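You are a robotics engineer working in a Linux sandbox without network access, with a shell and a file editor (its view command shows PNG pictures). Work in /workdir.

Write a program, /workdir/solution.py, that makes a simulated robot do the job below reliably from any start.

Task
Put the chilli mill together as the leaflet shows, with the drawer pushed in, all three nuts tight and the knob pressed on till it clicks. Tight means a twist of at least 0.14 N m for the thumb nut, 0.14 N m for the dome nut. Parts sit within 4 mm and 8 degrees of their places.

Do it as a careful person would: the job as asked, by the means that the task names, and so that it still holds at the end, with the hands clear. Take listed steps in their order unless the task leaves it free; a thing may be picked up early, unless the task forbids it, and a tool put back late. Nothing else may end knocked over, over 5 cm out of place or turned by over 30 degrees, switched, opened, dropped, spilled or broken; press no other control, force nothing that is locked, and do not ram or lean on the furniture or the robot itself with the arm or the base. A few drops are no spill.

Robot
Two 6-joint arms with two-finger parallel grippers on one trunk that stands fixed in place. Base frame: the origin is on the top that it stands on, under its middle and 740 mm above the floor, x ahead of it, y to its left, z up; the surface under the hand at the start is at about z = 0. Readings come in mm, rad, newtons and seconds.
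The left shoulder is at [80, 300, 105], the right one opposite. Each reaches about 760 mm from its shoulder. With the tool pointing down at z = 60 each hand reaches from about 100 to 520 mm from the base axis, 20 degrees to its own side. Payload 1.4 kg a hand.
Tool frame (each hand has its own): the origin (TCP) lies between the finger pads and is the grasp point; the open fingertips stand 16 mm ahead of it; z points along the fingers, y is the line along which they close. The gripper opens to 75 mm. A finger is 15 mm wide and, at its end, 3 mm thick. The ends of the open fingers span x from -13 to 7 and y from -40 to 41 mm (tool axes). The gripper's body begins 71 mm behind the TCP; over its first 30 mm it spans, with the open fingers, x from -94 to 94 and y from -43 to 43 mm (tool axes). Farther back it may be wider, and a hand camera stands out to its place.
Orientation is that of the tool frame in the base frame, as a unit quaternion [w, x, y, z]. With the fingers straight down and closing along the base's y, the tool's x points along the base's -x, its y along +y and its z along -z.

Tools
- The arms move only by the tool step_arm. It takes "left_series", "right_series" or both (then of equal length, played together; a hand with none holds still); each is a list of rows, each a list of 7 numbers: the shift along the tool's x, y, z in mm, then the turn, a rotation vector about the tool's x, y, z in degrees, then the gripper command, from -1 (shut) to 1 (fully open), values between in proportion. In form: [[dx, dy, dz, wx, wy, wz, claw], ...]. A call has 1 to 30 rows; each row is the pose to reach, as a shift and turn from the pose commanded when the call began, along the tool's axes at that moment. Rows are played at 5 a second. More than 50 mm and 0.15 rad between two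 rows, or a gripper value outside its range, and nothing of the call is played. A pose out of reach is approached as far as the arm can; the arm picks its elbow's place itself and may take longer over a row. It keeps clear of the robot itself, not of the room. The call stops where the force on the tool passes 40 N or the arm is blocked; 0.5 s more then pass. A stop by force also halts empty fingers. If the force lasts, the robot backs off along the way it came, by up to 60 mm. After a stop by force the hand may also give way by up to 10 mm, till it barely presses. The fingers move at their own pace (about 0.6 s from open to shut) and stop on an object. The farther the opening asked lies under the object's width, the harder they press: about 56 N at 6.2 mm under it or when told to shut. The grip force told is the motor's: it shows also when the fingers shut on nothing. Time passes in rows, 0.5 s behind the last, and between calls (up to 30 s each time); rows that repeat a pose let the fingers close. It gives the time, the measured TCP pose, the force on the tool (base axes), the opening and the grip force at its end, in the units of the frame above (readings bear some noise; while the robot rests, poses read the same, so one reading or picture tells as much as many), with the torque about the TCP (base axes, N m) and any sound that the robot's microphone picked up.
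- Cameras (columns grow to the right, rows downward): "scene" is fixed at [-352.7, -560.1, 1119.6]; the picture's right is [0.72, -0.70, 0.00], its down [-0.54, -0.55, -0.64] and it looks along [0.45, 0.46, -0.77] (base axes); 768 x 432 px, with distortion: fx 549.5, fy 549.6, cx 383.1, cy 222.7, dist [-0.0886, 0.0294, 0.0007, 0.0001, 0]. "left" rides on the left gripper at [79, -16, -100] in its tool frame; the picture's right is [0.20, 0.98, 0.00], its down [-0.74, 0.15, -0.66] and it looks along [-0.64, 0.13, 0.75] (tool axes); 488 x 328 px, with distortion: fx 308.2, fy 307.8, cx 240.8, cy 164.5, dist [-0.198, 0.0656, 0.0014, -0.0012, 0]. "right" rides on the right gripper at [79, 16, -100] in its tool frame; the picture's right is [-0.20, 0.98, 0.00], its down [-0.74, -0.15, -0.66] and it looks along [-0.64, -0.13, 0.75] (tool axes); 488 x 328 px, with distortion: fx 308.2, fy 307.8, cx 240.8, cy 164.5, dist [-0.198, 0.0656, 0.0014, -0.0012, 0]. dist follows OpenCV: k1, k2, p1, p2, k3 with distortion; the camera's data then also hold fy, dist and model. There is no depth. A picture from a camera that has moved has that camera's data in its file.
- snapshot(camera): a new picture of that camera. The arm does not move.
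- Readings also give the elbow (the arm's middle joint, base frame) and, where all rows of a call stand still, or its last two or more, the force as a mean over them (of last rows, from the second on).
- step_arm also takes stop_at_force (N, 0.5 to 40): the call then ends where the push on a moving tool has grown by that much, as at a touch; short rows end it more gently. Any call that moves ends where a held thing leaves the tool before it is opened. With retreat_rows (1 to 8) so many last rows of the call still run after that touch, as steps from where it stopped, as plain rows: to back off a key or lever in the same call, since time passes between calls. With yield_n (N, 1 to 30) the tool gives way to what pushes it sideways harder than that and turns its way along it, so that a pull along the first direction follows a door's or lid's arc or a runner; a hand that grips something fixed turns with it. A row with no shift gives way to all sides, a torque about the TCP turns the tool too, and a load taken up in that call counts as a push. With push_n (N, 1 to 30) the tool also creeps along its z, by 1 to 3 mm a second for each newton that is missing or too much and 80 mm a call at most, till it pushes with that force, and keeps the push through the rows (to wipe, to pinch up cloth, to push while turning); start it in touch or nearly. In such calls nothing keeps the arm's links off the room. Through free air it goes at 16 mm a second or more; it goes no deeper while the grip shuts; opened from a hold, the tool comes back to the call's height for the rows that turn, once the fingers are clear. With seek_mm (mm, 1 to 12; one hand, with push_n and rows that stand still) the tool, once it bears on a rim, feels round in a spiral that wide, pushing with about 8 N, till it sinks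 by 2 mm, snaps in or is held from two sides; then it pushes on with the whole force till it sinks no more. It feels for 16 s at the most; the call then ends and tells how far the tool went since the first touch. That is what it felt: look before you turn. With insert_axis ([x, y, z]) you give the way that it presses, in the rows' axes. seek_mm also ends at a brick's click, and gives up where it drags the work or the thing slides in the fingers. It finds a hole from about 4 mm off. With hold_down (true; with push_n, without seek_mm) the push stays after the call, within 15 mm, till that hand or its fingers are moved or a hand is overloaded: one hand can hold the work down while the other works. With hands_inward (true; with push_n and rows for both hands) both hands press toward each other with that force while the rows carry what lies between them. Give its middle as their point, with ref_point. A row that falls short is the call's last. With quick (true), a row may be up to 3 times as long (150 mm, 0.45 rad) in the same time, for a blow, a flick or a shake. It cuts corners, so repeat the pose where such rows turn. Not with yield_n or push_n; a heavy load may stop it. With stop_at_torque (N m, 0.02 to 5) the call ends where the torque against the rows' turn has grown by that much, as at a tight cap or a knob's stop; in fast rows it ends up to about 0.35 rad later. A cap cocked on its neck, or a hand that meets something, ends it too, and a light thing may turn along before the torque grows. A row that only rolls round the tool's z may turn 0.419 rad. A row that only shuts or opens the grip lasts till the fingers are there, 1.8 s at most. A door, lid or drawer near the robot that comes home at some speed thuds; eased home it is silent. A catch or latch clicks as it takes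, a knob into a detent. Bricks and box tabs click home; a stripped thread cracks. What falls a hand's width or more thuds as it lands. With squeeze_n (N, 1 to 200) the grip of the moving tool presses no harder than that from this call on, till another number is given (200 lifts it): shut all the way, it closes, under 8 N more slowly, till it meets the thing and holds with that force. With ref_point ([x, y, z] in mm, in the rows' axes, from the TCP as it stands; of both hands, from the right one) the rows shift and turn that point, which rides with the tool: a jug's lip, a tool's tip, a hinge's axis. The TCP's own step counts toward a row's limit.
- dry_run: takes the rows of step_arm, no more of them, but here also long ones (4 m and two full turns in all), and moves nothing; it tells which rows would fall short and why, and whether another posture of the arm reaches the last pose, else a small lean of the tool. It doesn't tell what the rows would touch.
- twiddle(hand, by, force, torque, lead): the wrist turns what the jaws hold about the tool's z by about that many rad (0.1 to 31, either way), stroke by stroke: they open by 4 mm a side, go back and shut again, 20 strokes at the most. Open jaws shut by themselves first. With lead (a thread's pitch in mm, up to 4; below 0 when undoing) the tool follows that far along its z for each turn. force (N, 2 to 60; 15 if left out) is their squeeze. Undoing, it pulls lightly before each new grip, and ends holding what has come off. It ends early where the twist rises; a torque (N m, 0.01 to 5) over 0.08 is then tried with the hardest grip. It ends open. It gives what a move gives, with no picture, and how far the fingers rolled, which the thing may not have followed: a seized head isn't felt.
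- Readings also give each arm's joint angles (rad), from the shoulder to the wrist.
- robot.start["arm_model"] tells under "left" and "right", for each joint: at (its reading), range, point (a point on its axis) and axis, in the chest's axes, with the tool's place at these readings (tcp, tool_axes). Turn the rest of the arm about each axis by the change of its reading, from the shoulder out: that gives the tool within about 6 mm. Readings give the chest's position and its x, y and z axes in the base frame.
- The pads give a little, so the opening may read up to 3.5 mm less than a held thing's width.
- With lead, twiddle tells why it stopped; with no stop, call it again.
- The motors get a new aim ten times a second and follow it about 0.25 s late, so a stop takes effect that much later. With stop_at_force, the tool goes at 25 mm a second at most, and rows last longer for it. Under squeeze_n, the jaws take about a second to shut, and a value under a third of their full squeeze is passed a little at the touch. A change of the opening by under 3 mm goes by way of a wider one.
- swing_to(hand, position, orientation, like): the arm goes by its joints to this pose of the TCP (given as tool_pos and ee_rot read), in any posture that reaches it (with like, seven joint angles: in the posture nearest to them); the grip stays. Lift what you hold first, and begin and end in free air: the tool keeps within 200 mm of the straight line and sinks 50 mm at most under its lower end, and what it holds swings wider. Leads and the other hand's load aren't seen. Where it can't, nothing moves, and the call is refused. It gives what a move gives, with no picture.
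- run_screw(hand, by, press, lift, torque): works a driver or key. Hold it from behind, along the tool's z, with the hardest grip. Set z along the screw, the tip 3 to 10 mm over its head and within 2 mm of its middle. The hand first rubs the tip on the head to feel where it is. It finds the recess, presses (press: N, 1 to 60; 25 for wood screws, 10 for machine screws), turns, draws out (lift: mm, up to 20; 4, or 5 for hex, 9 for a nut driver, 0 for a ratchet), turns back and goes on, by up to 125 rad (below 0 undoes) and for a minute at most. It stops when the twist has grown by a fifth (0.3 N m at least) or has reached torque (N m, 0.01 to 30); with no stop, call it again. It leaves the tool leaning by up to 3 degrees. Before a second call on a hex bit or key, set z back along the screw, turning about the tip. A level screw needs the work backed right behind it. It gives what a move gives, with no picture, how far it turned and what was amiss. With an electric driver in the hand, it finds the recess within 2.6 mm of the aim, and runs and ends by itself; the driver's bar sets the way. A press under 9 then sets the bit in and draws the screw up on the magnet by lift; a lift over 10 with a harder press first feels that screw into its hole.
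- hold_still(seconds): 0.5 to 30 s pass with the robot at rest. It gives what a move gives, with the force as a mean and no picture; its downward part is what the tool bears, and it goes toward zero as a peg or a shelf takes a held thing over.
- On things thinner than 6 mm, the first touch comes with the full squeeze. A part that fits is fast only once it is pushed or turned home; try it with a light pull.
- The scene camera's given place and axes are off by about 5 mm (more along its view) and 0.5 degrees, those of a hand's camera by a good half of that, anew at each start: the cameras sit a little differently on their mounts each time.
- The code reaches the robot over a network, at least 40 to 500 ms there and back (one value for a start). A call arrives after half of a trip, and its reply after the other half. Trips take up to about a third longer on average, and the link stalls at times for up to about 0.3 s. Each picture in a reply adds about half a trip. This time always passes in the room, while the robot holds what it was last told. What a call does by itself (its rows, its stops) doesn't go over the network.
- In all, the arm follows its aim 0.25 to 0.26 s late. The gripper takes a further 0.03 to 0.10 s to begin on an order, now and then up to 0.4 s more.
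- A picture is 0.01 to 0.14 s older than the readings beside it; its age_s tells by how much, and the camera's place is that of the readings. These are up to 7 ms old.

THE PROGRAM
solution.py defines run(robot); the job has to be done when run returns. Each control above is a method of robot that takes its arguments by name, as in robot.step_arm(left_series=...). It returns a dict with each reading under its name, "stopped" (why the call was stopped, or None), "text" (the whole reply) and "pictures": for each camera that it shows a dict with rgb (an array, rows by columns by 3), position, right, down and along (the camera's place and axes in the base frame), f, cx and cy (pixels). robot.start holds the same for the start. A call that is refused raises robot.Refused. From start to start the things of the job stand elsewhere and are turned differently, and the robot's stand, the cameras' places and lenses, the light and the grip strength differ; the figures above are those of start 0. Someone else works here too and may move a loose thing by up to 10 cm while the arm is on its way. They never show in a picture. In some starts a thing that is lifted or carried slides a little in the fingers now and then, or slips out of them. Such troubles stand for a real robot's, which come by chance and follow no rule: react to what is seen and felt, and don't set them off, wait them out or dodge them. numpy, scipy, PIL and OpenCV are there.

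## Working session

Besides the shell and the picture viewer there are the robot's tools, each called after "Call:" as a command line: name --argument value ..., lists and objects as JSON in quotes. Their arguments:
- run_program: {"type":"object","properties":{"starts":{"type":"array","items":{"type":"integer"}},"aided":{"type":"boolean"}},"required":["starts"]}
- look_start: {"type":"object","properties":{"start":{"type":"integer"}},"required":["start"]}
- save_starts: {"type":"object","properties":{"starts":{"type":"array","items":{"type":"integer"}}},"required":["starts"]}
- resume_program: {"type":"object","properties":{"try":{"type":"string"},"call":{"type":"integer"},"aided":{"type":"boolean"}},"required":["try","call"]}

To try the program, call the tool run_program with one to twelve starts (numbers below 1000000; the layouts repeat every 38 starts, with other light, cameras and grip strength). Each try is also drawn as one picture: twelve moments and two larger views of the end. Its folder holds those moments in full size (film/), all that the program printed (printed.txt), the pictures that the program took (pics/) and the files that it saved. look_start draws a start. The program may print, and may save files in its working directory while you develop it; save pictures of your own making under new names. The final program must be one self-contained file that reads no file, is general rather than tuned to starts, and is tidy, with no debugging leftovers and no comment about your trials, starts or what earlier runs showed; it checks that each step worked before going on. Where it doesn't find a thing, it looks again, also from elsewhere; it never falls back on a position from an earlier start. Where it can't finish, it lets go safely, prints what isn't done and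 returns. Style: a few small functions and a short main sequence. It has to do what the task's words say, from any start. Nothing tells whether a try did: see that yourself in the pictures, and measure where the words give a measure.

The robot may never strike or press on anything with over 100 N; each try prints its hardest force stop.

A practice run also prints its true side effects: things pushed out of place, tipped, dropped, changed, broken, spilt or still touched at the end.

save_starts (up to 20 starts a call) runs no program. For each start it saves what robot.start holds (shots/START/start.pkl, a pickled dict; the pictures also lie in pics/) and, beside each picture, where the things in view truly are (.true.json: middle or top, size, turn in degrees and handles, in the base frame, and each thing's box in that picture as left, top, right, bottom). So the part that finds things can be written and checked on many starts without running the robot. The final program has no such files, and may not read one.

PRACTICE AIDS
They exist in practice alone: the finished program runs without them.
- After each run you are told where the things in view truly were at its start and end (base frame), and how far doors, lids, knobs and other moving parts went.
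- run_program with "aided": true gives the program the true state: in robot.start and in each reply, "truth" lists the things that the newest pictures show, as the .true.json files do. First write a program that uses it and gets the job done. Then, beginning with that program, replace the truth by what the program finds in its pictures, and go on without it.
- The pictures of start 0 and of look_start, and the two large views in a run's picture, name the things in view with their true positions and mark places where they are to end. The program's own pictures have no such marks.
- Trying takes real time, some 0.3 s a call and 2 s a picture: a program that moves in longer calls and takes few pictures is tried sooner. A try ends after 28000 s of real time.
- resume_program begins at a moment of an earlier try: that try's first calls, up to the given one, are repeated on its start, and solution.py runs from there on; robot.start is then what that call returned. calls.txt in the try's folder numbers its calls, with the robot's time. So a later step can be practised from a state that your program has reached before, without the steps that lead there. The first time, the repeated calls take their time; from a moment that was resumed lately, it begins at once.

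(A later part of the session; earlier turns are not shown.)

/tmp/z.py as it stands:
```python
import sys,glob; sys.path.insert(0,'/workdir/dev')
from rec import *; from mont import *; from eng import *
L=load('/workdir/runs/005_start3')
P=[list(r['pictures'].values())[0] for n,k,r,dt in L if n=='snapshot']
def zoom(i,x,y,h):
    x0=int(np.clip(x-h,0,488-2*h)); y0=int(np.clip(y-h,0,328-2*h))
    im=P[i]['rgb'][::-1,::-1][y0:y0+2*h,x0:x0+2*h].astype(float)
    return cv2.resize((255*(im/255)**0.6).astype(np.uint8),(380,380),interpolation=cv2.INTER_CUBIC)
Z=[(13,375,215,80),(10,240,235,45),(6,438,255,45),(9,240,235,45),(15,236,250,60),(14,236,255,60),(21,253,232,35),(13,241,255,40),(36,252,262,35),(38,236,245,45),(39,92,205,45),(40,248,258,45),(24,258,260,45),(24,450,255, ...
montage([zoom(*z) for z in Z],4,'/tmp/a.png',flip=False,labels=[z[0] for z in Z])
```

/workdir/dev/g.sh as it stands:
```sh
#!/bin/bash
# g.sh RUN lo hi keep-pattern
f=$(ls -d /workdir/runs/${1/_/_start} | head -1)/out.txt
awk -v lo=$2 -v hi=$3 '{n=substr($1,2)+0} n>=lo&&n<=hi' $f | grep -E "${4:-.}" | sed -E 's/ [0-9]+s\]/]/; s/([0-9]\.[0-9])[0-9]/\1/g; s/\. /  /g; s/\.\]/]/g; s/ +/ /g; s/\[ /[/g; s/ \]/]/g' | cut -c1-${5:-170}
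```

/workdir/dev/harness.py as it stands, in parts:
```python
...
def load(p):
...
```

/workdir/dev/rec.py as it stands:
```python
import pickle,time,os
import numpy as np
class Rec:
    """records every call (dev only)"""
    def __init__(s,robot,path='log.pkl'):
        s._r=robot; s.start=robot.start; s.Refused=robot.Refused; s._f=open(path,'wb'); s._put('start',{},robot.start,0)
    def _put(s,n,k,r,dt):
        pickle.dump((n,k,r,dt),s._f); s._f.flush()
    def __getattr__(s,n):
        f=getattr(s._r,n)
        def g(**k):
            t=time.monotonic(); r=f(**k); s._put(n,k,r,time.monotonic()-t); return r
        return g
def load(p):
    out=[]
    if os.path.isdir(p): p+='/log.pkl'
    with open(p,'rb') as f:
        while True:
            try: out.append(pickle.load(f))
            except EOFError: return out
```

Call:
run_program --starts '[42,47,48,50,62,66,71,103,113,77,89,107]' --aided true

```text
start 42: the program ran to its end; ended at 1479 s after 867 calls; force stops 0; side effects: none; picture: runs/022_start42/film.png
truly, at the start (base frame, mm): mill drawer middle [210.0, 434.0, 31.0], turned 62.0 degrees; burr spindle middle [395.0, 255.0, 71.0], turned -90.0 degrees; burr ring middle [125.0, 119.0, 9.0], turned 165.0 degrees; mill hopper middle [415.0, -95.0, 39.0], turned -56.0 degrees; hopper lid middle [450.0, 184.0, 21.0], turned -116.0 degrees; spacer ring middle [128.0, 227.0, 6.0], turned 56.0 degrees; mill crank middle [137.0, -180.0, 13.0], turned 114.0 degrees; thumb nut middle [269.0, -40.0, 18.0], turned 104.0 degrees; thumb nut middle [195.0, 94.0, 18.0], turned -23.0 degrees; dome nut middle [125.0, -10.0, 10.0], turned -137.0 degrees; crank knob middle [209.0, -214.0, 28.0], turned -61.0 degrees; brown drumette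 middle [270.0, -338.0, 18.0], turned -176.0 degrees; mill case middle [310.0, 110.0, 59.0], turned -90.0 degrees; yellow drumette middle [270.0, -399.0, 19.0], turned -2.0 degrees; oblong dish middle [270.0, -400.0, 6.0], turned 180.0 degrees; white prep board middle [335.0, 110.0, 5.0], turned -90.0 degrees
truly, at the end (base frame, mm): mill drawer middle [291.0, 109.0, 53.0], turned -90.0 degrees; mill hopper middle [316.0, 110.0, 119.0], turned -90.0 degrees; hopper lid middle [318.0, 110.0, 153.0], turned -120.0 degrees; spacer ring middle [318.0, 109.0, 169.0], turned 132.0 degrees; mill crank middle [317.0, 71.0, 188.0], turned -92.0 degrees; thumb nut middle [315.0, 44.0, 102.0], turned 125.0 degrees; thumb nut middle [315.0, 176.0, 102.0], turned -151.0 degrees; dome nut middle [318.0, 109.0, 197.0], turned 79.0 degrees; crank knob middle [315.0, 31.0, 199.0], turned -62.0 degrees; yellow drumette middle [270.0, -399.0, 19.0], turned -2.0 degrees; red drumette middle [270.0, -462.0, 18.0], turned 176.0 degrees; oblong dish middle [270.0, -400.0, 6.0], turned 180.0 degrees; brown drumette middle [270.0, -338.0, 18.0], turned -176.0 degrees; dip tub middle [310.0, -600.0, 17.0], turned -90.0 degrees; mill case middle [310.0, 110.0, 59.0], turned -90.0 degrees; white prep board middle [335.0, 110.0, 5.0], turned -90.0 degrees
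5 thumb nut : the left arm was stopped on its way
the mill is put together
calls 867 sim 1479 real 4014 cpu 139

start 47: the program ran to its end; ended at 1251 s after 694 calls; force stops 0; side effects: none; picture: runs/022_start47/film.png
truly, at the start (base frame, mm): mill drawer middle [396.0, 268.0, 31.0], turned 5.0 degrees; burr spindle middle [395.0, 155.0, 71.0], turned -90.0 degrees; burr ring middle [159.0, 241.0, 15.0], turned 129.0 degrees; mill hopper middle [433.0, -300.0, 39.0], turned -2.0 degrees; hopper lid middle [454.0, -19.0, 21.0], turned -153.0 degrees; spacer ring middle [323.0, 246.0, 16.0], turned -171.0 degrees; mill crank middle [331.0, -171.0, 23.0], turned -101.0 degrees; thumb nut middle [159.0, -194.0, 8.0], turned -110.0 degrees; thumb nut middle [217.0, -313.0, 18.0], turned 108.0 degrees; dome nut middle [130.0, -45.0, 10.0], turned 29.0 degrees; crank knob middle [430.0, -149.0, 28.0], turned -64.0 degrees; yellow drumette middle [270.0, -499.0, 19.0], turned -2.0 degrees; oblong dish middle [270.0, -500.0, 6.0], turned 180.0 degrees; mill case middle [310.0, 10.0, 59.0], turned -90.0 degrees; white prep board middle [335.0, 10.0, 5.0], turned -90.0 degrees; red drumette middle [270.0, -562.0, 18.0], turned 176.0 degrees
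truly, at the end (base frame, mm): mill drawer middle [291.0, 9.0, 53.0], turned -90.0 degrees; mill hopper middle [316.0, 10.0, 119.0], turned 90.0 degrees; hopper lid middle [316.0, 9.0, 153.0], turned -151.0 degrees; spacer ring middle [316.0, 9.0, 169.0], turned -164.0 degrees; mill crank middle [316.0, -30.0, 187.0], turned -90.0 degrees; thumb nut middle [315.0, -56.0, 102.0], turned 44.0 degrees; thumb nut middle [315.0, 76.0, 102.0], turned -58.0 degrees; dome nut middle [316.0, 8.0, 197.0], turned -163.0 degrees; crank knob middle [316.0, -70.0, 198.0], turned -63.0 degrees; brown drumette middle [270.0, -438.0, 18.0], turned -176.0 degrees; yellow drumette middle [270.0, -499.0, 19.0], turned -2.0 degrees; oblong dish middle [270.0, -500.0, 6.0], turned 180.0 degrees; red drumette middle [270.0, -562.0, 18.0], turned 176.0 degrees; dip tub middle [310.0, -700.0, 17.0], turned -90.0 degrees
the mill is put together
calls 694 sim 1251 real 3377 cpu 118

start 48: the program ran to its end; ended at 1833 s after 832 calls; force stops 0; side effects: none; picture: runs/022_start48/film.png
truly, at the start (base frame, mm): mill drawer middle [243.0, 469.0, 31.0], turned 123.0 degrees; burr spindle middle [395.0, 255.0, 71.0], turned -90.0 degrees; burr ring middle [177.0, 215.0, 19.0], turned 143.0 degrees; mill hopper middle [185.0, -144.0, 39.0], turned -142.0 degrees; hopper lid middle [403.0, 367.0, 21.0], turned 37.0 degrees; spacer ring middle [344.0, 283.0, 16.0], turned 29.0 degrees; mill crank middle [441.0, 101.0, 23.0], turned -55.0 degrees; thumb nut middle [476.0, -141.0, 18.0], turned 143.0 degrees; thumb nut middle [469.0, -28.0, 18.0], turned -2.0 degrees; dome nut middle [126.0, 117.0, 10.0], turned -47.0 degrees; crank knob middle [284.0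, -269.0, 28.0], turned 143.0 degrees; brown drumette middle [270.0, -338.0, 18.0], turned -176.0 degrees; mill case middle [310.0, 110.0, 59.0], turned -90.0 degrees; yellow drumette middle [270.0, -399.0, 19.0], turned -2.0 degrees; oblong dish middle [270.0, -400.0, 6.0], turned 180.0 degrees; white prep board middle [335.0, 110.0, 5.0], turned -90.0 degrees
truly, at the end (base frame, mm): mill drawer middle [291.0, 111.0, 53.0], turned -90.0 degrees; mill hopper middle [317.0, 110.0, 119.0], turned -90.0 degrees; hopper lid middle [317.0, 109.0, 153.0], turned 30.0 degrees; spacer ring middle [317.0, 109.0, 169.0], turned -44.0 degrees; mill crank middle [315.0, 71.0, 188.0], turned -91.0 degrees; thumb nut middle [316.0, 44.0, 102.0], turned 53.0 degrees; thumb nut middle [316.0, 176.0, 102.0], turned -145.0 degrees; dome nut middle [316.0, 108.0, 197.0], turned 60.0 degrees; crank knob middle [314.0, 31.0, 198.0], turned 136.0 degrees; yellow drumette middle [270.0, -399.0, 19.0], turned -2.0 degrees; red drumette middle [270.0, -462.0, 18.0], turned 176.0 degrees; oblong dish middle [270.0, -400.0, 6.0], turned 180.0 degrees; brown drumette middle [270.0, -338.0, 18.0], turned -176.0 degrees; dip tub middle [310.0, -600.0, 17.0], turned -90.0 degrees; mill case middle [311.0, 110.0, 59.0], turned -90.0 degrees; white prep board middle [336.0, 110.0, 5.0], turned -90.0 degrees
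the mill is put together
calls 832 sim 1833 real 4865 cpu 264

start 50: the program ran to its end; ended at 2496 s after 1131 calls; force stops 4, the hardest at 45 N; side effects: none; picture: runs/022_start50/film.png
truly, at the start (base frame, mm): mill drawer middle [420.0, 198.0, 31.0], turned 25.0 degrees; burr spindle middle [395.0, 55.0, 71.0], turned -90.0 degrees; burr ring middle [190.0, -144.0, 19.0], turned -144.0 degrees; mill hopper middle [391.0, -399.0, 39.0], turned 179.0 degrees; hopper lid middle [170.0, 232.0, 19.0], turned -82.0 degrees; spacer ring middle [202.0, 29.0, 16.0], turned 127.0 degrees; mill crank middle [192.0, -240.0, 23.0], turned 116.0 degrees; thumb nut middle [126.0, -201.0, 8.0], turned -164.0 degrees; thumb nut middle [422.0, -337.0, 18.0], turned 107.0 degrees; crank knob middle [447.0, -118.0, 28.0], turned 67.0 degrees; mill case middle [310.0, -90.0, 59.0], turned -90.0 degrees; white prep board middle [335.0, -90.0, 5.0], turned -90.0 degrees; leaflet middle [620.0, -103.0, 133.0], turned -89.0 degrees; oblong dish middle [270.0, -600.0, 6.0], turned 180.0 degrees; red drumette middle [270.0, -662.0, 18.0], turned 176.0 degrees
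truly, at the end (base frame, mm): mill drawer middle [291.0, -91.0, 53.0], turned -90.0 degrees; mill hopper middle [315.0, -90.0, 119.0], turned -89.0 degrees; hopper lid middle [316.0, -90.0, 153.0], turned 112.0 degrees; spacer ring middle [316.0, -90.0, 169.0], turned 126.0 degrees; mill crank middle [316.0, -128.0, 185.0], turned -90.0 degrees; thumb nut middle [315.0, -156.0, 102.0], turned -45.0 degrees; thumb nut middle [315.0, -24.0, 102.0], turned 25.0 degrees; crank knob middle [447.0, -118.0, 28.0], turned 67.0 degrees; brown drumette middle [270.0, -538.0, 18.0], turned -176.0 degrees; yellow drumette middle [270.0, -599.0, 19.0], turned -2.0 degrees; oblong dish middle [270.0, -600.0, 6.0], turned 180.0 degrees; red drumette middle [270.0, -662.0, 18.0], turned 176.0 degrees; dip tub middle [310.0, -800.0, 17.0], turned -90.0 degrees
6 lid : the lid is not in the fingers
9 dome nut : the right arm was stopped on its way
9 dome nut : the dome nut is not on its seat
9 dome nut : the dome nut is not found
9 dome nut : the right arm does not get to its place
9 dome nut : the dome nut is not found
9 dome nut : the dome nut is not found
9 dome nut : the dome nut is not found
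9 dome nut : the dome nut is not found
OVER TIME
calls 1131 sim 2496 real 4839 cpu 566

start 62: the program ran to its end; ended at 345 s after 158 calls; force stops 0; side effects: none; picture: runs/022_start62/film.png
truly, at the start (base frame, mm): mill drawer middle [288.0, 444.0, 31.0], turned -49.0 degrees; burr spindle middle [395.0, 205.0, 71.0], turned -90.0 degrees; burr ring middle [443.0, 285.0, 19.0], turned 77.0 degrees; mill hopper middle [468.0, -45.0, 39.0], turned -93.0 degrees; hopper lid middle [370.0, 302.0, 21.0], turned -173.0 degrees; spacer ring middle [245.0, 189.0, 16.0], turned -125.0 degrees; mill crank middle [321.0, -107.0, 23.0], turned -117.0 degrees; thumb nut middle [160.0, 204.0, 12.0], turned 91.0 degrees; thumb nut middle [348.0, -189.0, 18.0], turned -127.0 degrees; dome nut middle [141.0, -270.0, 10.0], turned 32.0 degrees; crank knob middle [178.0, 22.0, 28.0], turned 165.0 degrees; yellow drumette middle [270.0, -449.0, 19.0], turned -2.0 degrees; oblong dish middle [270.0, -450.0, 6.0], turned 180.0 degrees; mill case middle [310.0, 60.0, 59.0], turned -90.0 degrees; white prep board middle [335.0, 60.0, 5.0], turned -90.0 degrees; red drumette middle [270.0, -512.0, 18.0], turned 176.0 degrees
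truly, at the end (base frame, mm): mill drawer middle [291.0, 59.0, 53.0], turned -90.0 degrees; burr spindle middle [314.0, 60.0, 137.0], turned -128.0 degrees; burr ring middle [443.0, 285.0, 19.0], turned 77.0 degrees; mill hopper middle [468.0, -45.0, 39.0], turned -93.0 degrees; hopper lid middle [370.0, 302.0, 21.0], turned -173.0 degrees; spacer ring middle [245.0, 189.0, 16.0], turned -124.0 degrees; mill crank middle [321.0, -107.0, 23.0], turned -117.0 degrees; thumb nut middle [160.0, 204.0, 12.0], turned 91.0 degrees; thumb nut middle [348.0, -189.0, 18.0], turned -127.0 degrees; dome nut middle [141.0, -270.0, 10.0], turned 32.0 degrees; crank knob middle [325.0, 215.0, 28.0], turned 165.0 degrees; yellow drumette middle [270.0, -449.0, 19.0], turned -2.0 degrees; brown drumette middle [270.0, -388.0, 18.0], turned -176.0 degrees; oblong dish middle [270.0, -450.0, 6.0], turned 180.0 degrees; red drumette middle [270.0, -512.0, 18.0], turned 176.0 degrees; dip tub middle [310.0, -650.0, 17.0], turned -90.0 degrees
2 burr ring : no grip on the burr ring leads to its place
2 burr ring : no grip on the burr ring leads to its place
2 burr ring : no grip on the burr ring leads to its place
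2 burr ring : no grip on the burr ring leads to its place
2 burr ring : no grip on the burr ring leads to its place
2 burr ring : no grip on the burr ring leads to its place
2 burr ring : no grip on the burr ring leads to its place
2 burr ring : no grip on the burr ring leads to its place
not done: burr ring, hopper, thumb nut, thumb nut, lid, spacer ring, crank, dome nut, knob
calls 158 sim 345 real 749 cpu 122

start 66: the program ran to its end; ended at 329 s after 176 calls; force stops 0; side effects: none; picture: runs/022_start66/film.png
truly, at the start (base frame, mm): mill drawer middle [167.0, 675.0, 30.0], turned 109.0 degrees; burr spindle middle [395.0, 655.0, 71.0], turned -90.0 degrees; burr ring middle [452.0, 643.0, 19.0], turned -149.0 degrees; mill hopper middle [420.0, 250.0, 39.0], turned -118.0 degrees; hopper lid middle [307.0, 668.0, 21.0], turned -166.0 degrees; spacer ring middle [178.0, 571.0, 16.0], turned 166.0 degrees; mill crank middle [154.0, 240.0, 13.0], turned 92.0 degrees; thumb nut middle [420.0, 425.0, 18.0], turned 79.0 degrees; thumb nut middle [306.0, 154.0, 18.0], turned -31.0 degrees; dome nut middle [245.0, 357.0, 20.0], turned 52.0 degrees; crank knob middle [312.0, 357.0, 28.0], turned 133.0 degrees; dip tub middle [310.0, -200.0, 17.0], turned -90.0 degrees; leaflet middle [464.0, -380.0, 133.0], turned -90.0 degrees; mill case middle [310.0, 510.0, 59.0], turned -90.0 degrees; white prep board middle [335.0, 510.0, 5.0], turned -90.0 degrees; red drumette middle [270.0, -62.0, 18.0], turned 176.0 degrees
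truly, at the end (base frame, mm): mill drawer middle [291.0, 510.0, 53.0], turned -90.0 degrees; burr spindle middle [315.0, 511.0, 137.0], turned -88.0 degrees; burr ring middle [500.0, 641.0, 18.0], turned -149.0 degrees; mill hopper middle [420.0, 250.0, 39.0], turned -118.0 degrees; hopper lid middle [307.0, 668.0, 21.0], turned -166.0 degrees; spacer ring middle [178.0, 571.0, 16.0], turned 166.0 degrees; mill crank middle [154.0, 240.0, 13.0], turned 92.0 degrees; thumb nut middle [420.0, 425.0, 18.0], turned 79.0 degrees; thumb nut middle [306.0, 154.0, 18.0], turned -31.0 degrees; dome nut middle [245.0, 357.0, 20.0], turned 52.0 degrees; crank knob middle [312.0, 357.0, 28.0], turned 133.0 degrees; leaflet middle [464.0, -380.0, 133.0], turned -90.0 degrees; dip tub middle [310.0, -200.0, 17.0], turned -90.0 degrees; mill case middle [310.0, 510.0, 59.0], turned -90.0 degrees; red drumette middle [270.0, -62.0, 18.0], turned 176.0 degrees; white prep board middle [335.0, 510.0, 5.0], turned -90.0 degrees
2 burr ring : the left arm was stopped on its way
2 burr ring : no grip on the burr ring leads to its place
2 burr ring : no grip on the burr ring leads to its place
2 burr ring : no grip on the burr ring leads to its place
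2 burr ring : no grip on the burr ring leads to its place
2 burr ring : no grip on the burr ring leads to its place
2 burr ring : no grip on the burr ring leads to its place
2 burr ring : no grip on the burr ring leads to its place
not done: burr ring, hopper, thumb nut, thumb nut, lid, spacer ring, crank, dome nut, knob
calls 176 sim 329 real 683 cpu 78

start 71: the program ran to its end; ended at 1473 s after 857 calls; force stops 0; side effects: none; picture: runs/022_start71/film.png
truly, at the start (base frame, mm): mill drawer middle [354.0, 270.0, 31.0], turned 101.0 degrees; burr spindle middle [395.0, 55.0, 71.0], turned -90.0 degrees; burr ring middle [469.0, 7.0, 19.0], turned -66.0 degrees; mill hopper middle [281.0, -295.0, 39.0], turned 23.0 degrees; hopper lid middle [200.0, 68.0, 21.0], turned -146.0 degrees; spacer ring middle [194.0, 195.0, 16.0], turned -126.0 degrees; mill crank middle [139.0, -134.0, 13.0], turned 87.0 degrees; thumb nut middle [123.0, 55.0, 8.0], turned -145.0 degrees; thumb nut middle [470.0, -203.0, 18.0], turned 59.0 degrees; dome nut middle [293.0, -435.0, 20.0], turned 50.0 degrees; crank knob middle [462.0, -107.0, 28.0], turned 132.0 degrees; mill case middle [310.0, -90.0, 59.0], turned -90.0 degrees; white prep board middle [335.0, -90.0, 5.0], turned -90.0 degrees; leaflet middle [613.0, -157.0, 133.0], turned -90.0 degrees; oblong dish middle [270.0, -600.0, 6.0], turned 180.0 degrees; red drumette middle [270.0, -662.0, 18.0], turned 176.0 degrees
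truly, at the end (base frame, mm): mill drawer middle [291.0, -89.0, 53.0], turned -90.0 degrees; mill hopper middle [316.0, -90.0, 119.0], turned 90.0 degrees; hopper lid middle [316.0, -91.0, 153.0], turned 180.0 degrees; spacer ring middle [316.0, -92.0, 169.0], turned 133.0 degrees; mill crank middle [316.0, -131.0, 187.0], turned -90.0 degrees; thumb nut middle [315.0, -24.0, 102.0], turned 53.0 degrees; thumb nut middle [315.0, -156.0, 102.0], turned -8.0 degrees; dome nut middle [316.0, -93.0, 198.0], turned 2.0 degrees; crank knob middle [315.0, -171.0, 196.0], turned 114.0 degrees; brown drumette middle [270.0, -538.0, 18.0], turned -176.0 degrees; yellow drumette middle [270.0, -599.0, 19.0], turned -2.0 degrees; oblong dish middle [270.0, -600.0, 6.0], turned 180.0 degrees; red drumette middle [270.0, -662.0, 18.0], turned 176.0 degrees; mill case middle [310.0, -90.0, 59.0], turned -90.0 degrees
0 drawer : the drawer cannot be lined up
8 crank : the crank is not on its seat
10 knob : the knob is not on its seat
the mill is put together
calls 857 sim 1474 real 3969 cpu 189

start 103: the program ran to its end; ended at 2423 s after 1372 calls; force stops 0; side effects: none; picture: runs/022_start103/film.png
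truly, at the start (base frame, mm): mill drawer middle [352.0, 777.0, 31.0], turned 130.0 degrees; burr ring middle [310.0, 619.0, 19.0], turned 90.0 degrees; mill hopper middle [265.0, 124.0, 39.0], turned -104.0 degrees; hopper lid middle [155.0, 449.0, 16.0], turned 149.0 degrees; spacer ring middle [435.0, 439.0, 16.0], turned -58.0 degrees; mill crank middle [137.0, 130.0, 18.0], turned 27.0 degrees; thumb nut middle [325.0, 282.0, 18.0], turned 177.0 degrees; thumb nut middle [361.0, 32.0, 18.0], turned -14.0 degrees; dome nut middle [456.0, 239.0, 20.0], turned 68.0 degrees; crank knob middle [450.0, 325.0, 28.0], turned 144.0 degrees; dip tub middle [310.0, -300.0, 17.0], turned -90.0 degrees; mill case middle [310.0, 410.0, 59.0], turned -90.0 degrees; red drumette middle [270.0, -162.0, 18.0], turned 176.0 degrees; white prep board middle [335.0, 410.0, 5.0], turned -90.0 degrees; yellow drumette middle [270.0, -99.0, 19.0], turned -2.0 degrees; oblong dish middle [270.0, -100.0, 6.0], turned 180.0 degrees
truly, at the end (base frame, mm): mill drawer middle [291.0, 411.0, 53.0], turned -90.0 degrees; mill hopper middle [316.0, 410.0, 119.0], turned -90.0 degrees; hopper lid middle [317.0, 410.0, 153.0], turned 150.0 degrees; spacer ring middle [318.0, 410.0, 169.0], turned -129.0 degrees; mill crank middle [318.0, 371.0, 188.0], turned -90.0 degrees; thumb nut middle [316.0, 344.0, 102.0], turned 32.0 degrees; thumb nut middle [316.0, 476.0, 102.0], turned -168.0 degrees; dome nut middle [318.0, 409.0, 197.0], turned -131.0 degrees; crank knob middle [318.0, 331.0, 199.0], turned 140.0 degrees; mill case middle [311.0, 410.0, 59.0], turned -90.0 degrees; white prep board middle [335.0, 410.0, 5.0], turned -90.0 degrees; leaflet middle [464.0, -480.0, 133.0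], turned -90.0 degrees; red drumette middle [270.0, -162.0, 18.0], turned 176.0 degrees; yellow drumette middle [270.0, -99.0, 19.0], turned -2.0 degrees; oblong dish middle [270.0, -100.0, 6.0], turned 180.0 degrees
0 drawer : the left arm was stopped on its way
0 drawer : the drawer is not in the fingers
0 drawer : the drawer cannot be picked up
0 drawer : the drawer cannot be picked up
the mill is put together
calls 1372 sim 2423 real 6269 cpu 203

start 113: the program ran to its end; ended at 1768 s after 958 calls; force stops 0; side effects: none; picture: runs/022_start113/film.png
truly, at the start (base frame, mm): mill drawer middle [339.0, 557.0, 31.0], turned 108.0 degrees; burr spindle middle [395.0, 355.0, 71.0], turned -90.0 degrees; burr ring middle [159.0, 468.0, 14.0], turned 2.0 degrees; mill hopper middle [410.0, 56.0, 39.0], turned -180.0 degrees; hopper lid middle [416.0, 414.0, 21.0], turned -4.0 degrees; spacer ring middle [182.0, 525.0, 16.0], turned -38.0 degrees; mill crank middle [162.0, 241.0, 20.0], turned 119.0 degrees; thumb nut middle [420.0, 295.0, 18.0], turned 105.0 degrees; thumb nut middle [165.0, 68.0, 10.0], turned -34.0 degrees; dome nut middle [466.0, 154.0, 20.0], turned 2.0 degrees; crank knob middle [133.0, -98.0, 18.0], turned -46.0 degrees; mill case middle [310.0, 210.0, 59.0], turned -90.0 degrees; white prep board middle [335.0, 210.0, 5.0], turned -90.0 degrees; brown drumette middle [270.0, -238.0, 18.0], turned -176.0 degrees; yellow drumette middle [270.0, -299.0, 19.0], turned -2.0 degrees; oblong dish middle [270.0, -300.0, 6.0], turned 180.0 degrees
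truly, at the end (base frame, mm): mill drawer middle [291.0, 209.0, 53.0], turned -90.0 degrees; mill hopper middle [316.0, 209.0, 119.0], turned -90.0 degrees; hopper lid middle [317.0, 209.0, 153.0], turned -60.0 degrees; spacer ring middle [317.0, 209.0, 169.0], turned -45.0 degrees; mill crank middle [315.0, 170.0, 188.0], turned -92.0 degrees; thumb nut middle [316.0, 276.0, 102.0], turned 56.0 degrees; thumb nut middle [316.0, 144.0, 102.0], turned -48.0 degrees; dome nut middle [317.0, 208.0, 197.0], turned 141.0 degrees; crank knob middle [314.0, 130.0, 198.0], turned -18.0 degrees; red drumette middle [270.0, -362.0, 18.0], turned 176.0 degrees; dip tub middle [310.0, -500.0, 17.0], turned -90.0 degrees; yellow drumette middle [270.0, -299.0, 19.0], turned -2.0 degrees; oblong dish middle [270.0, -300.0, 6.0], turned 180.0 degrees; brown drumette middle [270.0, -238.0, 18.0], turned -176.0 degrees; mill case middle [311.0, 210.0, 59.0], turned -90.0 degrees; white prep board middle [335.0, 210.0, 5.0], turned -90.0 degrees
5 thumb nut : the right arm does not get to its place
7 spacer ring : the left arm does not get to its place
the mill is put together
calls 958 sim 1768 real 4817 cpu 149

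start 77: the program ran to its end; ended at 1616 s after 821 calls; force stops 0; side effects: none; picture: runs/022_start77/film.png
truly, at the start (base frame, mm): mill drawer middle [216.0, 373.0, 31.0], turned -84.0 degrees; burr spindle middle [345.0, 155.0, 71.0], turned -90.0 degrees; burr ring middle [140.0, 146.0, 19.0], turned -64.0 degrees; mill hopper middle [101.0, -108.0, 35.0], turned -72.0 degrees; hopper lid middle [302.0, 239.0, 21.0], turned -77.0 degrees; spacer ring middle [69.0, 48.0, 6.0], turned -85.0 degrees; mill crank middle [364.0, -329.0, 23.0], turned -61.0 degrees; thumb nut middle [392.0, 59.0, 18.0], turned 173.0 degrees; thumb nut middle [302.0, -379.0, 11.0], turned 130.0 degrees; dome nut middle [415.0, -129.0, 20.0], turned 8.0 degrees; crank knob middle [398.0, -78.0, 28.0], turned -127.0 degrees; oblong dish middle [220.0, -500.0, 6.0], turned 180.0 degrees; yellow drumette middle [220.0, -499.0, 19.0], turned -2.0 degrees; mill case middle [260.0, 10.0, 59.0], turned -90.0 degrees; leaflet middle [564.0, 10.0, 133.0], turned -91.0 degrees; white prep board middle [285.0, 10.0, 5.0], turned -90.0 degrees
truly, at the end (base frame, mm): mill drawer middle [240.0, 11.0, 53.0], turned -90.0 degrees; mill hopper middle [266.0, 10.0, 119.0], turned -90.0 degrees; hopper lid middle [267.0, 11.0, 153.0], turned -80.0 degrees; spacer ring middle [267.0, 10.0, 169.0], turned -120.0 degrees; mill crank middle [265.0, -28.0, 188.0], turned -91.0 degrees; thumb nut middle [265.0, -56.0, 102.0], turned -41.0 degrees; thumb nut middle [266.0, 76.0, 102.0], turned 74.0 degrees; dome nut middle [266.0, 10.0, 197.0], turned -16.0 degrees; crank knob middle [265.0, -68.0, 199.0], turned -136.0 degrees; brown drumette middle [220.0, -437.0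, 18.0], turned -175.0 degrees; yellow drumette middle [221.0, -497.0, 19.0], turned -1.0 degrees; oblong dish middle [221.0, -498.0, 6.0], turned -179.0 degrees; red drumette middle [221.0, -560.0, 18.0], turned 177.0 degrees; dip tub middle [260.0, -700.0, 17.0], turned -90.0 degrees
4 thumb nut : the thumb nut is not in the fingers
4 thumb nut : the right arm does not get to its place
the mill is put together
calls 821 sim 1616 real 4066 cpu 177

start 89: the program ran to its end; ended at 1405 s after 770 calls; force stops 0; side effects: none; picture: runs/022_start89/film.png
truly, at the start (base frame, mm): mill drawer middle [419.0, 390.0, 31.0], turned -21.0 degrees; burr spindle middle [395.0, 255.0, 71.0], turned -90.0 degrees; burr ring middle [187.0, 113.0, 19.0], turned 144.0 degrees; mill hopper middle [368.0, -76.0, 39.0], turned -47.0 degrees; hopper lid middle [275.0, 460.0, 21.0], turned -168.0 degrees; spacer ring middle [111.0, 30.0, 6.0], turned -7.0 degrees; mill crank middle [183.0, -224.0, 23.0], turned 3.0 degrees; thumb nut middle [349.0, -224.0, 18.0], turned -53.0 degrees; thumb nut middle [140.0, -115.0, 8.0], turned -146.0 degrees; dome nut middle [272.0, -283.0, 14.0], turned 64.0 degrees; crank knob middle [460.0, 48.0, 28.0], turned -130.0 degrees; brown drumette middle [270.0, -338.0, 18.0], turned -176.0 degrees; mill case middle [310.0, 110.0, 59.0], turned -90.0 degrees; yellow drumette middle [270.0, -399.0, 19.0], turned -2.0 degrees; oblong dish middle [270.0, -400.0, 6.0], turned 180.0 degrees; white prep board middle [335.0, 110.0, 5.0], turned -90.0 degrees
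truly, at the end (base frame, mm): mill drawer middle [291.0, 109.0, 53.0], turned -90.0 degrees; mill hopper middle [316.0, 110.0, 119.0], turned -90.0 degrees; hopper lid middle [316.0, 109.0, 153.0], turned -180.0 degrees; spacer ring middle [316.0, 109.0, 169.0], turned 25.0 degrees; mill crank middle [314.0, 70.0, 187.0], turned -92.0 degrees; thumb nut middle [315.0, 44.0, 102.0], turned 160.0 degrees; thumb nut middle [315.0, 176.0, 102.0], turned 74.0 degrees; dome nut middle [316.0, 108.0, 197.0], turned -3.0 degrees; crank knob middle [313.0, 30.0, 198.0], turned -100.0 degrees; yellow drumette middle [270.0, -399.0, 19.0], turned -2.0 degrees; red drumette middle [270.0, -462.0, 18.0], turned 176.0 degrees; oblong dish middle [270.0, -400.0, 6.0], turned 180.0 degrees; brown drumette middle [270.0, -338.0, 18.0], turned -176.0 degrees; dip tub middle [310.0, -600.0, 17.0], turned -90.0 degrees; mill case middle [310.0, 110.0, 59.0], turned -90.0 degrees
8 crank : the right arm was stopped on its way
the mill is put together
calls 770 sim 1405 real 3877 cpu 171

start 107: the program ran to its end; ended at 1221 s after 666 calls; force stops 0; side effects: wb wing0 tipped; wb wing2 was pushed out of place; wb wing0 was pushed out of place; wb dish was pushed out of place; wb wing1 was pushed out of place; picture: runs/022_start107/film.png
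truly, at the start (base frame, mm): mill drawer middle [428.0, 227.0, 31.0], turned 81.0 degrees; burr spindle middle [395.0, 155.0, 71.0], turned -90.0 degrees; burr ring middle [278.0, 160.0, 19.0], turned -35.0 degrees; mill hopper middle [434.0, -129.0, 39.0], turned 93.0 degrees; spacer ring middle [167.0, 227.0, 12.0], turned -115.0 degrees; mill crank middle [121.0, -11.0, 13.0], turned 112.0 degrees; thumb nut middle [160.0, -339.0, 8.0], turned 117.0 degrees; thumb nut middle [287.0, -199.0, 18.0], turned 146.0 degrees; dome nut middle [346.0, -416.0, 12.0], turned 168.0 degrees; crank knob middle [197.0, -189.0, 28.0], turned -22.0 degrees; brown drumette middle [270.0, -438.0, 18.0], turned -176.0 degrees; oblong dish middle [270.0, -500.0, 6.0], turned -180.0 degrees; mill case middle [310.0, 10.0, 59.0], turned -90.0 degrees; white prep board middle [335.0, 10.0, 5.0], turned -90.0 degrees; leaflet middle [615.0, 49.0, 133.0], turned -88.0 degrees; dip tub middle [310.0, -700.0, 17.0], turned -90.0 degrees
truly, at the end (base frame, mm): mill drawer middle [291.0, 9.0, 53.0], turned -90.0 degrees; mill hopper middle [316.0, 10.0, 119.0], turned 90.0 degrees; hopper lid middle [315.0, 10.0, 153.0], turned -13.0 degrees; spacer ring middle [315.0, 10.0, 169.0], turned 94.0 degrees; mill crank middle [317.0, -28.0, 185.0], turned -88.0 degrees; thumb nut middle [315.0, -56.0, 102.0], turned 148.0 degrees; thumb nut middle [315.0, 76.0, 102.0], turned 5.0 degrees; dome nut middle [508.0, 106.0, 11.0], turned 40.0 degrees; crank knob middle [197.0, -189.0, 28.0], turned -22.0 degrees; dip tub middle [310.0, -700.0, 17.0], turned -90.0 degrees
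5 thumb nut : the thumb nut is not in the fingers
5 thumb nut : the thumb nut is not in the fingers
9 dome nut : the dome nut has slid in the fingers
9 dome nut : no grip on the dome nut leads to its place
9 dome nut : no grip on the dome nut leads to its place
9 dome nut : no grip on the dome nut leads to its place
9 dome nut : no grip on the dome nut leads to its place
9 dome nut : no grip on the dome nut leads to its place
9 dome nut : no grip on the dome nut leads to its place
9 dome nut : no grip on the dome nut leads to its place
not done: dome nut, knob
calls 666 sim 1221 real 2741 cpu 243
```

```bash
cd /workdir/dev; echo 62; ./g.sh 022_62 105 160 'STEP|TROUBLE|text:|plan|approach' 260 | head -40; echo 66; ./g.sh 022_66 140 180 'STEP|TROUBLE|text:|plan|approach|SEARCHED|NOT|STOP' 260 | head -30
```

```text
62
[105] text: every row is in reach
[106] text: every row is in reach
[107] text: every row is in reach
[108] text: every row is in reach
[111] approach ['spindle'] -> True
[133] STEP 2 burr ring
[133] plan ['burr ring'] -> left 1.9 tilt 38 az -0
[134] text: every row is in reach
[135] text: every row is in reach
[136] text: every row is in reach
[137] text: every row is in reach
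[140] approach ['burr ring'] -> False
[140] plan ['burr ring'] -> left 1001.1 tilt 38 az -0
[140] TROUBLE no grip on the burr ring leads to its place
[140] STEP inspect
[143] STEP 2 burr ring
[143] plan ['burr ring'] -> left 1001.1 tilt 38 az -0
[143] TROUBLE no grip on the burr ring leads to its place
[143] STEP inspect
[145] STEP 2 burr ring
[145] plan ['burr ring'] -> left 1001.1 tilt 38 az -0
[145] TROUBLE no grip on the burr ring leads to its place
[145] STEP inspect
[147] STEP 2 burr ring
[147] plan ['burr ring'] -> left 1001.1 tilt 38 az -0
[147] TROUBLE no grip on the burr ring leads to its place
[147] STEP inspect
[149] STEP 2 burr ring
[149] plan ['burr ring'] -> left 1001.1 tilt 38 az -0
[149] TROUBLE no grip on the burr ring leads to its place
[149] STEP inspect
[151] STEP 2 burr ring
[151] plan ['burr ring'] -> left 1001.1 tilt 38 az -0
[151] TROUBLE no grip on the burr ring leads to its place
[151] STEP inspect
[153] STEP 2 burr ring
[153] plan ['burr ring'] -> left 1001.1 tilt 38 az -0
[153] TROUBLE no grip on the burr ring leads to its place
[153] STEP inspect
[155] STEP 2 burr ring
66
[161] SEARCHED ['spacer ring [166 573 16] lean 0', 'thumb nut [408 427 18] lean 0', 'knob [300 359 28] lean 0', 'hopper [408 252 40] lean 0', 'crank [141 243 11] lean 0', 'thumb nut [294 156 17] lean 0', 'lid [296 670 23] lean 0', 'dome nut [233 359 20] lean 0
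[161] plan ['burr ring'] -> left 1001.1 tilt 38 az 0
[161] TROUBLE no grip on the burr ring leads to its place
[161] STEP inspect
[163] STEP 2 burr ring
[163] plan ['burr ring'] -> left 1001.1 tilt 38 az 0
[163] TROUBLE no grip on the burr ring leads to its place
[163] STEP inspect
[165] STEP 2 burr ring
[165] plan ['burr ring'] -> left 1001.1 tilt 38 az 0
[165] TROUBLE no grip on the burr ring leads to its place
[165] STEP inspect
[167] STEP 2 burr ring
[167] plan ['burr ring'] -> left 1001.1 tilt 38 az 0
[167] TROUBLE no grip on the burr ring leads to its place
[167] STEP inspect
[169] STEP 2 burr ring
[169] plan ['burr ring'] -> left 1001.1 tilt 38 az 0
[169] TROUBLE no grip on the burr ring leads to its place
[169] STEP inspect
[171] STEP 2 burr ring
[171] plan ['burr ring'] -> left 1001.1 tilt 38 az 0
[171] TROUBLE no grip on the burr ring leads to its place
[171] STEP inspect
[173] STEP 2 burr ring
[173] plan ['burr ring'] -> left 1001.1 tilt 38 az 0
[173] TROUBLE no grip on the burr ring leads to its place
[173] STEP inspect
[175] STEP make_room
[175] STEP make_room
```

View /workdir/runs/022_start107/film.png

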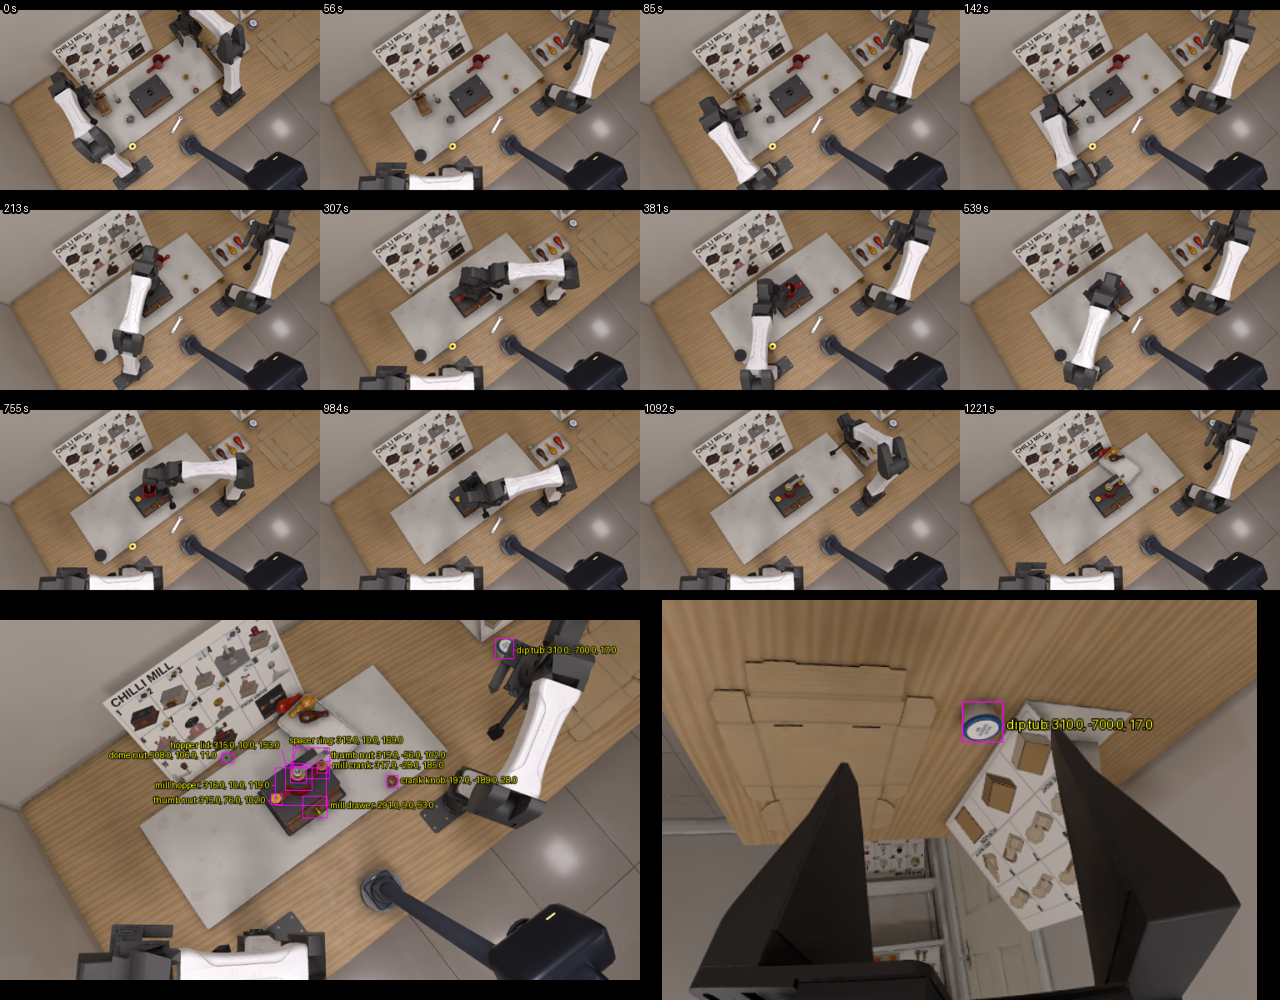

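```bash
cd /workdir/dev; ./g.sh 022_62 137 141 . 200; ./g.sh 022_62 0 133 'SEARCHED' 900;  echo 66; ./g.sh 022_66 135 161 'fit burr|STOP|text: [^e]|TROUBLE|plan|identify|NOT' 220; echo 107; ./g.sh 022_107 600 650 'STEP|fit dome|STOP|text: [^e]|TROUBLE|plan|identify|NOT|load|approach' 220
```

```text
[137] text: every row is in reach
[140] sight left s67 l1541 [-1.5 0.7 -0.3 0.0 -0.0 -0.3]
[140] fit burr ring s38 l269 [-6.1 5.2 -2.9 0.8 1.1 0.9] at [299.8 65.8 81.9] lean 2.1 yaw 0.4
[140] fit burr ring s48 l280 [1.4 7.3 -7.2 0.5 -0.3 0.2] at [307.6 67.8 77.6] lean 0.6 yaw -0.2
[140] approach ['burr ring'] -> False
[140] plan ['burr ring'] -> left 1001.1 tilt 38 az -0
[140] TROUBLE no grip on the burr ring leads to its place
[140] STEP inspect
[140] close_look [317 69 137]
[41] SEARCHED ['lid [373 311 22] lean 0', 'hopper [469 -37 39] lean 0', 'burr ring [306 61 93] lean 1', 'drawer [298 462 40] lean 11', 'spacer ring [251 205 23] lean 1', 'dome nut [140 -258 10] lean 0', 'thumb nut [348 -179 18] lean 0', 'knob [179 33 28] lean 0', 'crank [320 -95 24] lean 0', 'spindle [397 214 71] lean 0', 'thumb nut [165 224 18] lean 89'] missing []
66
[161] identify [501 652 9] False -> burr ring [489 642 19] lean 18 0.5
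[161] plan ['burr ring'] -> left 1001.1 tilt 38 az 0
[161] TROUBLE no grip on the burr ring leads to its place
107
[601] load crank [1.2 -0.1 192.6 0.1 0.4 -0.4] spindle[315 10 137] y-149 t0 crank[315 -28 216] y-91 t0 knob[197 -189 28] y-22 t0
[604] load crank [-0.5 0.2 174.4 -0.3 0.2 -0.3] spindle[315 10 137] y-150 t0 crank[314 -27 197] y-90 t0 knob[197 -189 28] y-22 t0
[607] load crank [0.3 1.1 165.1 0.3 -0.2 -0.4] spindle[315 11 137] y-148 t1 crank[315 -27 188] y-90 t1 knob[197 -189 28] y-22 t0
[610] STEP 9 dome nut
[610] plan ['dome nut'] -> right 0.3 tilt 30 az 50
[617] fit dome nut s32 l161 [1.7 -1.0 2.0 -0.9 -1 0.0] at [358.4 -424.9 3.4] lean 6.3 yaw 2.2
[617] fit dome nut s33 l146 [-1.0 -15.6 -4.7 -0.2 -1.5 0.7] at [355.6 -439.4 -3.3] lean 5.8 yaw 2.8
[617] approach ['dome nut'] -> True
[624] fit dome nut s38 l198 [-2.1 2.5 2.0 -1.1 0.5 -0.2] at [356.1 -422.6 5.5] lean 7.3 yaw 2.0
[624] fit dome nut s40 l204 [-1.6 6.0 2.8 -1.5 -0.0 -1.5] at [356.7 -419.2 6.3] lean 7.8 yaw 0.7
[627] fit dome nut s45 l182 [-0.3 -0.0 -2.8 0.0 -2.2 0.0] at [350.6 -425.7 30.3] lean 9.6 yaw 1.2
[627] load dome nut [21.3 -435.0 20.2 -9.5 0.6 0.9] spindle[315 10 137] y-148 t0 nut[315 -56 102] y148 t0 nut[315 76 102] y5 t0 nut[339 -418 35] y166 t130
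[629] fit dome nut s65 l125 [-1.8 0.2 -3.2 0.0 -2.3 -0.0] at [329.2 10.7 224.7] lean 1.9 yaw 140.3
[629] load dome nut [2.0 1.4 214.6 -0.9 -2.2 140.0] spindle[315 10 137] y-148 t0 nut[315 -56 102] y148 t0 nut[315 76 102] y5 t0 nut[315 8 231] y-51 t122
[629] TROUBLE the dome nut has slid in the fingers
[632] STEP inspect
[632] STEP 9 dome nut
[635] fit dome nut s16 l145 [0.5 0.2 0.4 0.7 0.2 0.2] at [327.6 9.6 187.5] lean 0.8 yaw 140.0
[635] fit dome nut s15 l149 [-0.8 -1.9 -3.3 0.6 -0.6 -0.0] at [326.4 7.4 189.7] lean 0.9 yaw 139.7
[635] fit dome nut s0 l151 [-3.8 0.2 -3.3 0.3 0.2 -0.5] at [323.2 9.5 194.6] lean 0.5 yaw 139.3
```

```bash
cd /workdir/dev; python - <<'EOF'
import sys; sys.path.insert(0,'/workdir/dev')
from replay import *
import json,glob
for s in range(38):
    T={}
    for f in glob.glob('/workdir/shots/%d/pics/*.true.json'%s):
        d=json.load(open(f)); 
        for t in (d if isinstance(d,list) else d.get('things',d)): T[t['name']]=t
    if s==0: print(T.keys()); print(T.get('oblong dish')); print(T.get('leaflet'))
    c=np.array(T['white prep board']['centre'])
    print(s,c[:2],' '.join('%s %s %d'%(k[:7],(np.array(T[k]['centre'])-c).round().astype(int),T[k]['yaw']) for k in T if k in('leaflet','oblong dish') ), T['leaflet']['size'] if 'leaflet' in T else '')
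EOF
python z.py 022_107:617 022_107:624 022_107:627 022_107:629 2>&1 | tail -2; cat z.py
```

```text
dict_keys(['mill drawer', 'burr spindle', 'burr ring', 'mill hopper', 'hopper lid', 'spacer ring', 'mill crank', 'thumb nut', 'crank knob', 'brown drumette', 'yellow drumette', 'oblong dish', 'leaflet', 'mill case', 'white prep board', 'red drumette'])
{'name': 'oblong dish', 'centre': [270.0, -500.0, 6.0], 'size': [125.0, 200.0, 12.0], 'yaw': 180.0, 'tilt': 0, 'foot_top_z': [0.0, 12.0]}
{'name': 'leaflet', 'centre': [610.0, 92.0, 133.0], 'size': [420.0, 193.0, 265.0], 'yaw': -90.0, 'tilt': 0, 'foot_top_z': [0.0, 265.0], 'box': [-16, 146, 240, 347]}
0 [335.  10.] oblong  [ -65 -510    1] 180 leaflet [275  82 128] -90 [420.0, 193.0, 265.0]
1 [285.  10.] oblong  [ -65 -510    1] 180 leaflet [279   0 128] -91 [420.0, 193.0, 265.0]
2 [335.  10.] oblong  [ -65 -510    1] 180 
3 [335.  10.] oblong  [ -65 -510    1] 180 
4 [335. 110.] oblong  [ -65 -510    1] 180 
5 [335. -40.] oblong  [ -65 -510    1] 180 leaflet [280   0 128] -90 [420.0, 193.0, 265.0]
6 [335.  60.] oblong  [ -65 -510    1] 180 
7 [335.  10.] oblong  [ -65 -510    1] 180 
8 [335.  10.] oblong  [ -65 -510    1] 180 leaflet [280   0 128] -90 [420.0, 193.0, 265.0]
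9 [335.  10.] oblong  [ -65 -510    1] 180 leaflet [276 -14 128] -90 [420.0, 193.0, 265.0]
10 [335. 110.] oblong  [ -65 -510    1] 180 leaflet [282  16 128] -89 [420.0, 193.0, 265.0]
11 [335.  10.] oblong  [ -65 -510    1] 180 leaflet [283 -17 128] -90 [420.0, 193.0, 265.0]
12 [335. -90.] leaflet [285 -13 128] -89 oblong  [ -65 -510    1] 180 [420.0, 193.0, 265.0]
13 [335. 110.] oblong  [ -65 -510    1] 180 
14 [335. 110.] oblong  [ -65 -510    1] 180 leaflet [282 -24 128] -89 [420.0, 193.0, 265.0]
15 [335.  10.] oblong  [ -65 -510    1] 180 leaflet [285 -26 128] -90 [420.0, 193.0, 265.0]
16 [335. -90.] leaflet [280  -1 128] -91 [420.0, 193.0, 265.0]
17 [335. -90.] leaflet [276   3 128] -89 [420.0, 193.0, 265.0]
18 [335. -90.] leaflet [281  -3 128] -90 [420.0, 193.0, 265.0]
19 [335.  10.] oblong  [ -65 -510    1] 180 
20 [335.  60.] oblong  [ -65 -510    1] 180 
21 [335. 110.] oblong  [ -65 -510    1] 180 
22 [335.  10.] oblong  [ -65 -510    1] 180 leaflet [280   0 128] -90 [420.0, 193.0, 265.0]
23 [335. 110.] oblong  [ -65 -510    1] 180 
24 [335.  60.] oblong  [ -65 -510    1] 180 
25 [335.  10.] oblong  [ -65 -510    1] 180 
26 [335. -90.] leaflet [280   0 128] -90 [420.0, 193.0, 265.0]
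27 [335. 410.] oblong  [ -65 -510    1] 180 
28 [335. 510.] leaflet [ 129 -890  128] -90 [420.0, 193.0, 265.0]
29 [335.  10.] oblong  [ -65 -510    1] 180 leaflet [280   0 128] -90 [420.0, 193.0, 265.0]
30 [335. -40.] oblong  [ -65 -510    1] 180 
31 [335.  10.] oblong  [ -65 -510    1] -180 leaflet [280  39 128] -88 [420.0, 193.0, 265.0]
32 [335.  10.] oblong  [ -65 -510    1] 180 leaflet [278  14 128] -90 [420.0, 193.0, 265.0]
33 [335. -90.] leaflet [278 -67 128] -90 oblong  [ -65 -510    1] 180 [420.0, 193.0, 265.0]
34 [335. 110.] oblong  [ -65 -510    1] 180 
35 [335. 110.] oblong  [ -65 -510    1] 180 
36 [335. -90.] leaflet [280 -17 128] -91 oblong  [ -65 -510    1] 180 [420.0, 193.0, 265.0]
37 [335. 210.] oblong  [ -65 -510    1] 180 
"""z.py run:id[,x,y,w] ...  crops of overlays"""
import sys,glob,cv2,numpy as np
ims=[]
for a in sys.argv[1:]:
    r,rest=a.split(':'); v=[int(x) for x in rest.split(',')]; run=sorted(glob.glob('/workdir/runs/%s'%r.replace('_','_start',1)))[-1]
    im=cv2.imread(run+'/ov/%03d.jpg'%v[0])
    if im is None: im=cv2.resize(cv2.imread(glob.glob(run+'/pics/%03d_*.png'%v[0])[0])[::-1,::-1],None,fx=2,fy=2,interpolation=cv2.INTER_CUBIC)
    if len(v)>1: x,y,w=v[1:]; h=w*3//4; x=int(np.clip(x-w//2,0,im.shape[1]-w)); y=int(np.clip(y-h//2,0,im.shape[0]-h)); im=im[y:y+h,x:x+w]
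    else: im=im[:,50:926]
    im=cv2.resize(im,(500,375),interpolation=cv2.INTER_AREA if im.shape[1]>500 else cv2.INTER_CUBIC); cv2.putText(im,a,(3,16),0,.5,(0,255,255),1); ims.append(im)
c=min(3,len(ims))
while len(ims)%c: ims.append(ims[0]*0)
cv2.imwrite('/tmp/a.png',np.vstack([np.hstack(ims[i:i+c]) for i in range(0,len(ims),c)]))
```

```bash
cd /workdir/dev; python z.py 022_107:617 022_107:624 022_107:627 022_107:629 022_62:140 022_66:161; ls ../runs/022_start107/ov | head -30 | tr '\n' ' '; ./g.sh 022_66 120 161 'STEP|load|STOP|text: [^e]|TROUBLE|plan|approach' 220
```

```text
010.jpg 013.jpg 016.jpg 019.jpg 021.jpg 023.jpg 026.jpg 030.jpg 032.jpg 037.jpg 040.jpg 043.jpg 045.jpg 049.jpg 051.jpg 055.jpg 062.jpg 064.jpg 067.jpg 069.jpg 072.jpg 074.jpg 077.jpg 080.jpg 083.jpg 090.jpg 097.jpg 103.jpg 107.jpg 110.jpg [120] approach ['burr ring'] -> True
[130] load burr ring [134.5 135.6 26.3 3.8 -10.3 32.2] spindle[315 511 137] y-88 t0 ring[449 642 43] y-150 t4 ring[178 571 16] y166 t0
[131] STOP step_arm stopped in row 8 (left hand): the held thing left the tool; the commanded pose is now the measured one
[131] text: stopped in row 8 (left hand): the held thing left the tool; the commanded pose is now the measured one
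[131] TROUBLE the left arm was stopped on its way
[134] STEP inspect
[137] STEP 2 burr ring
[161] plan ['burr ring'] -> left 1001.1 tilt 38 az 0
[161] TROUBLE no grip on the burr ring leads to its place
[161] STEP inspect
```

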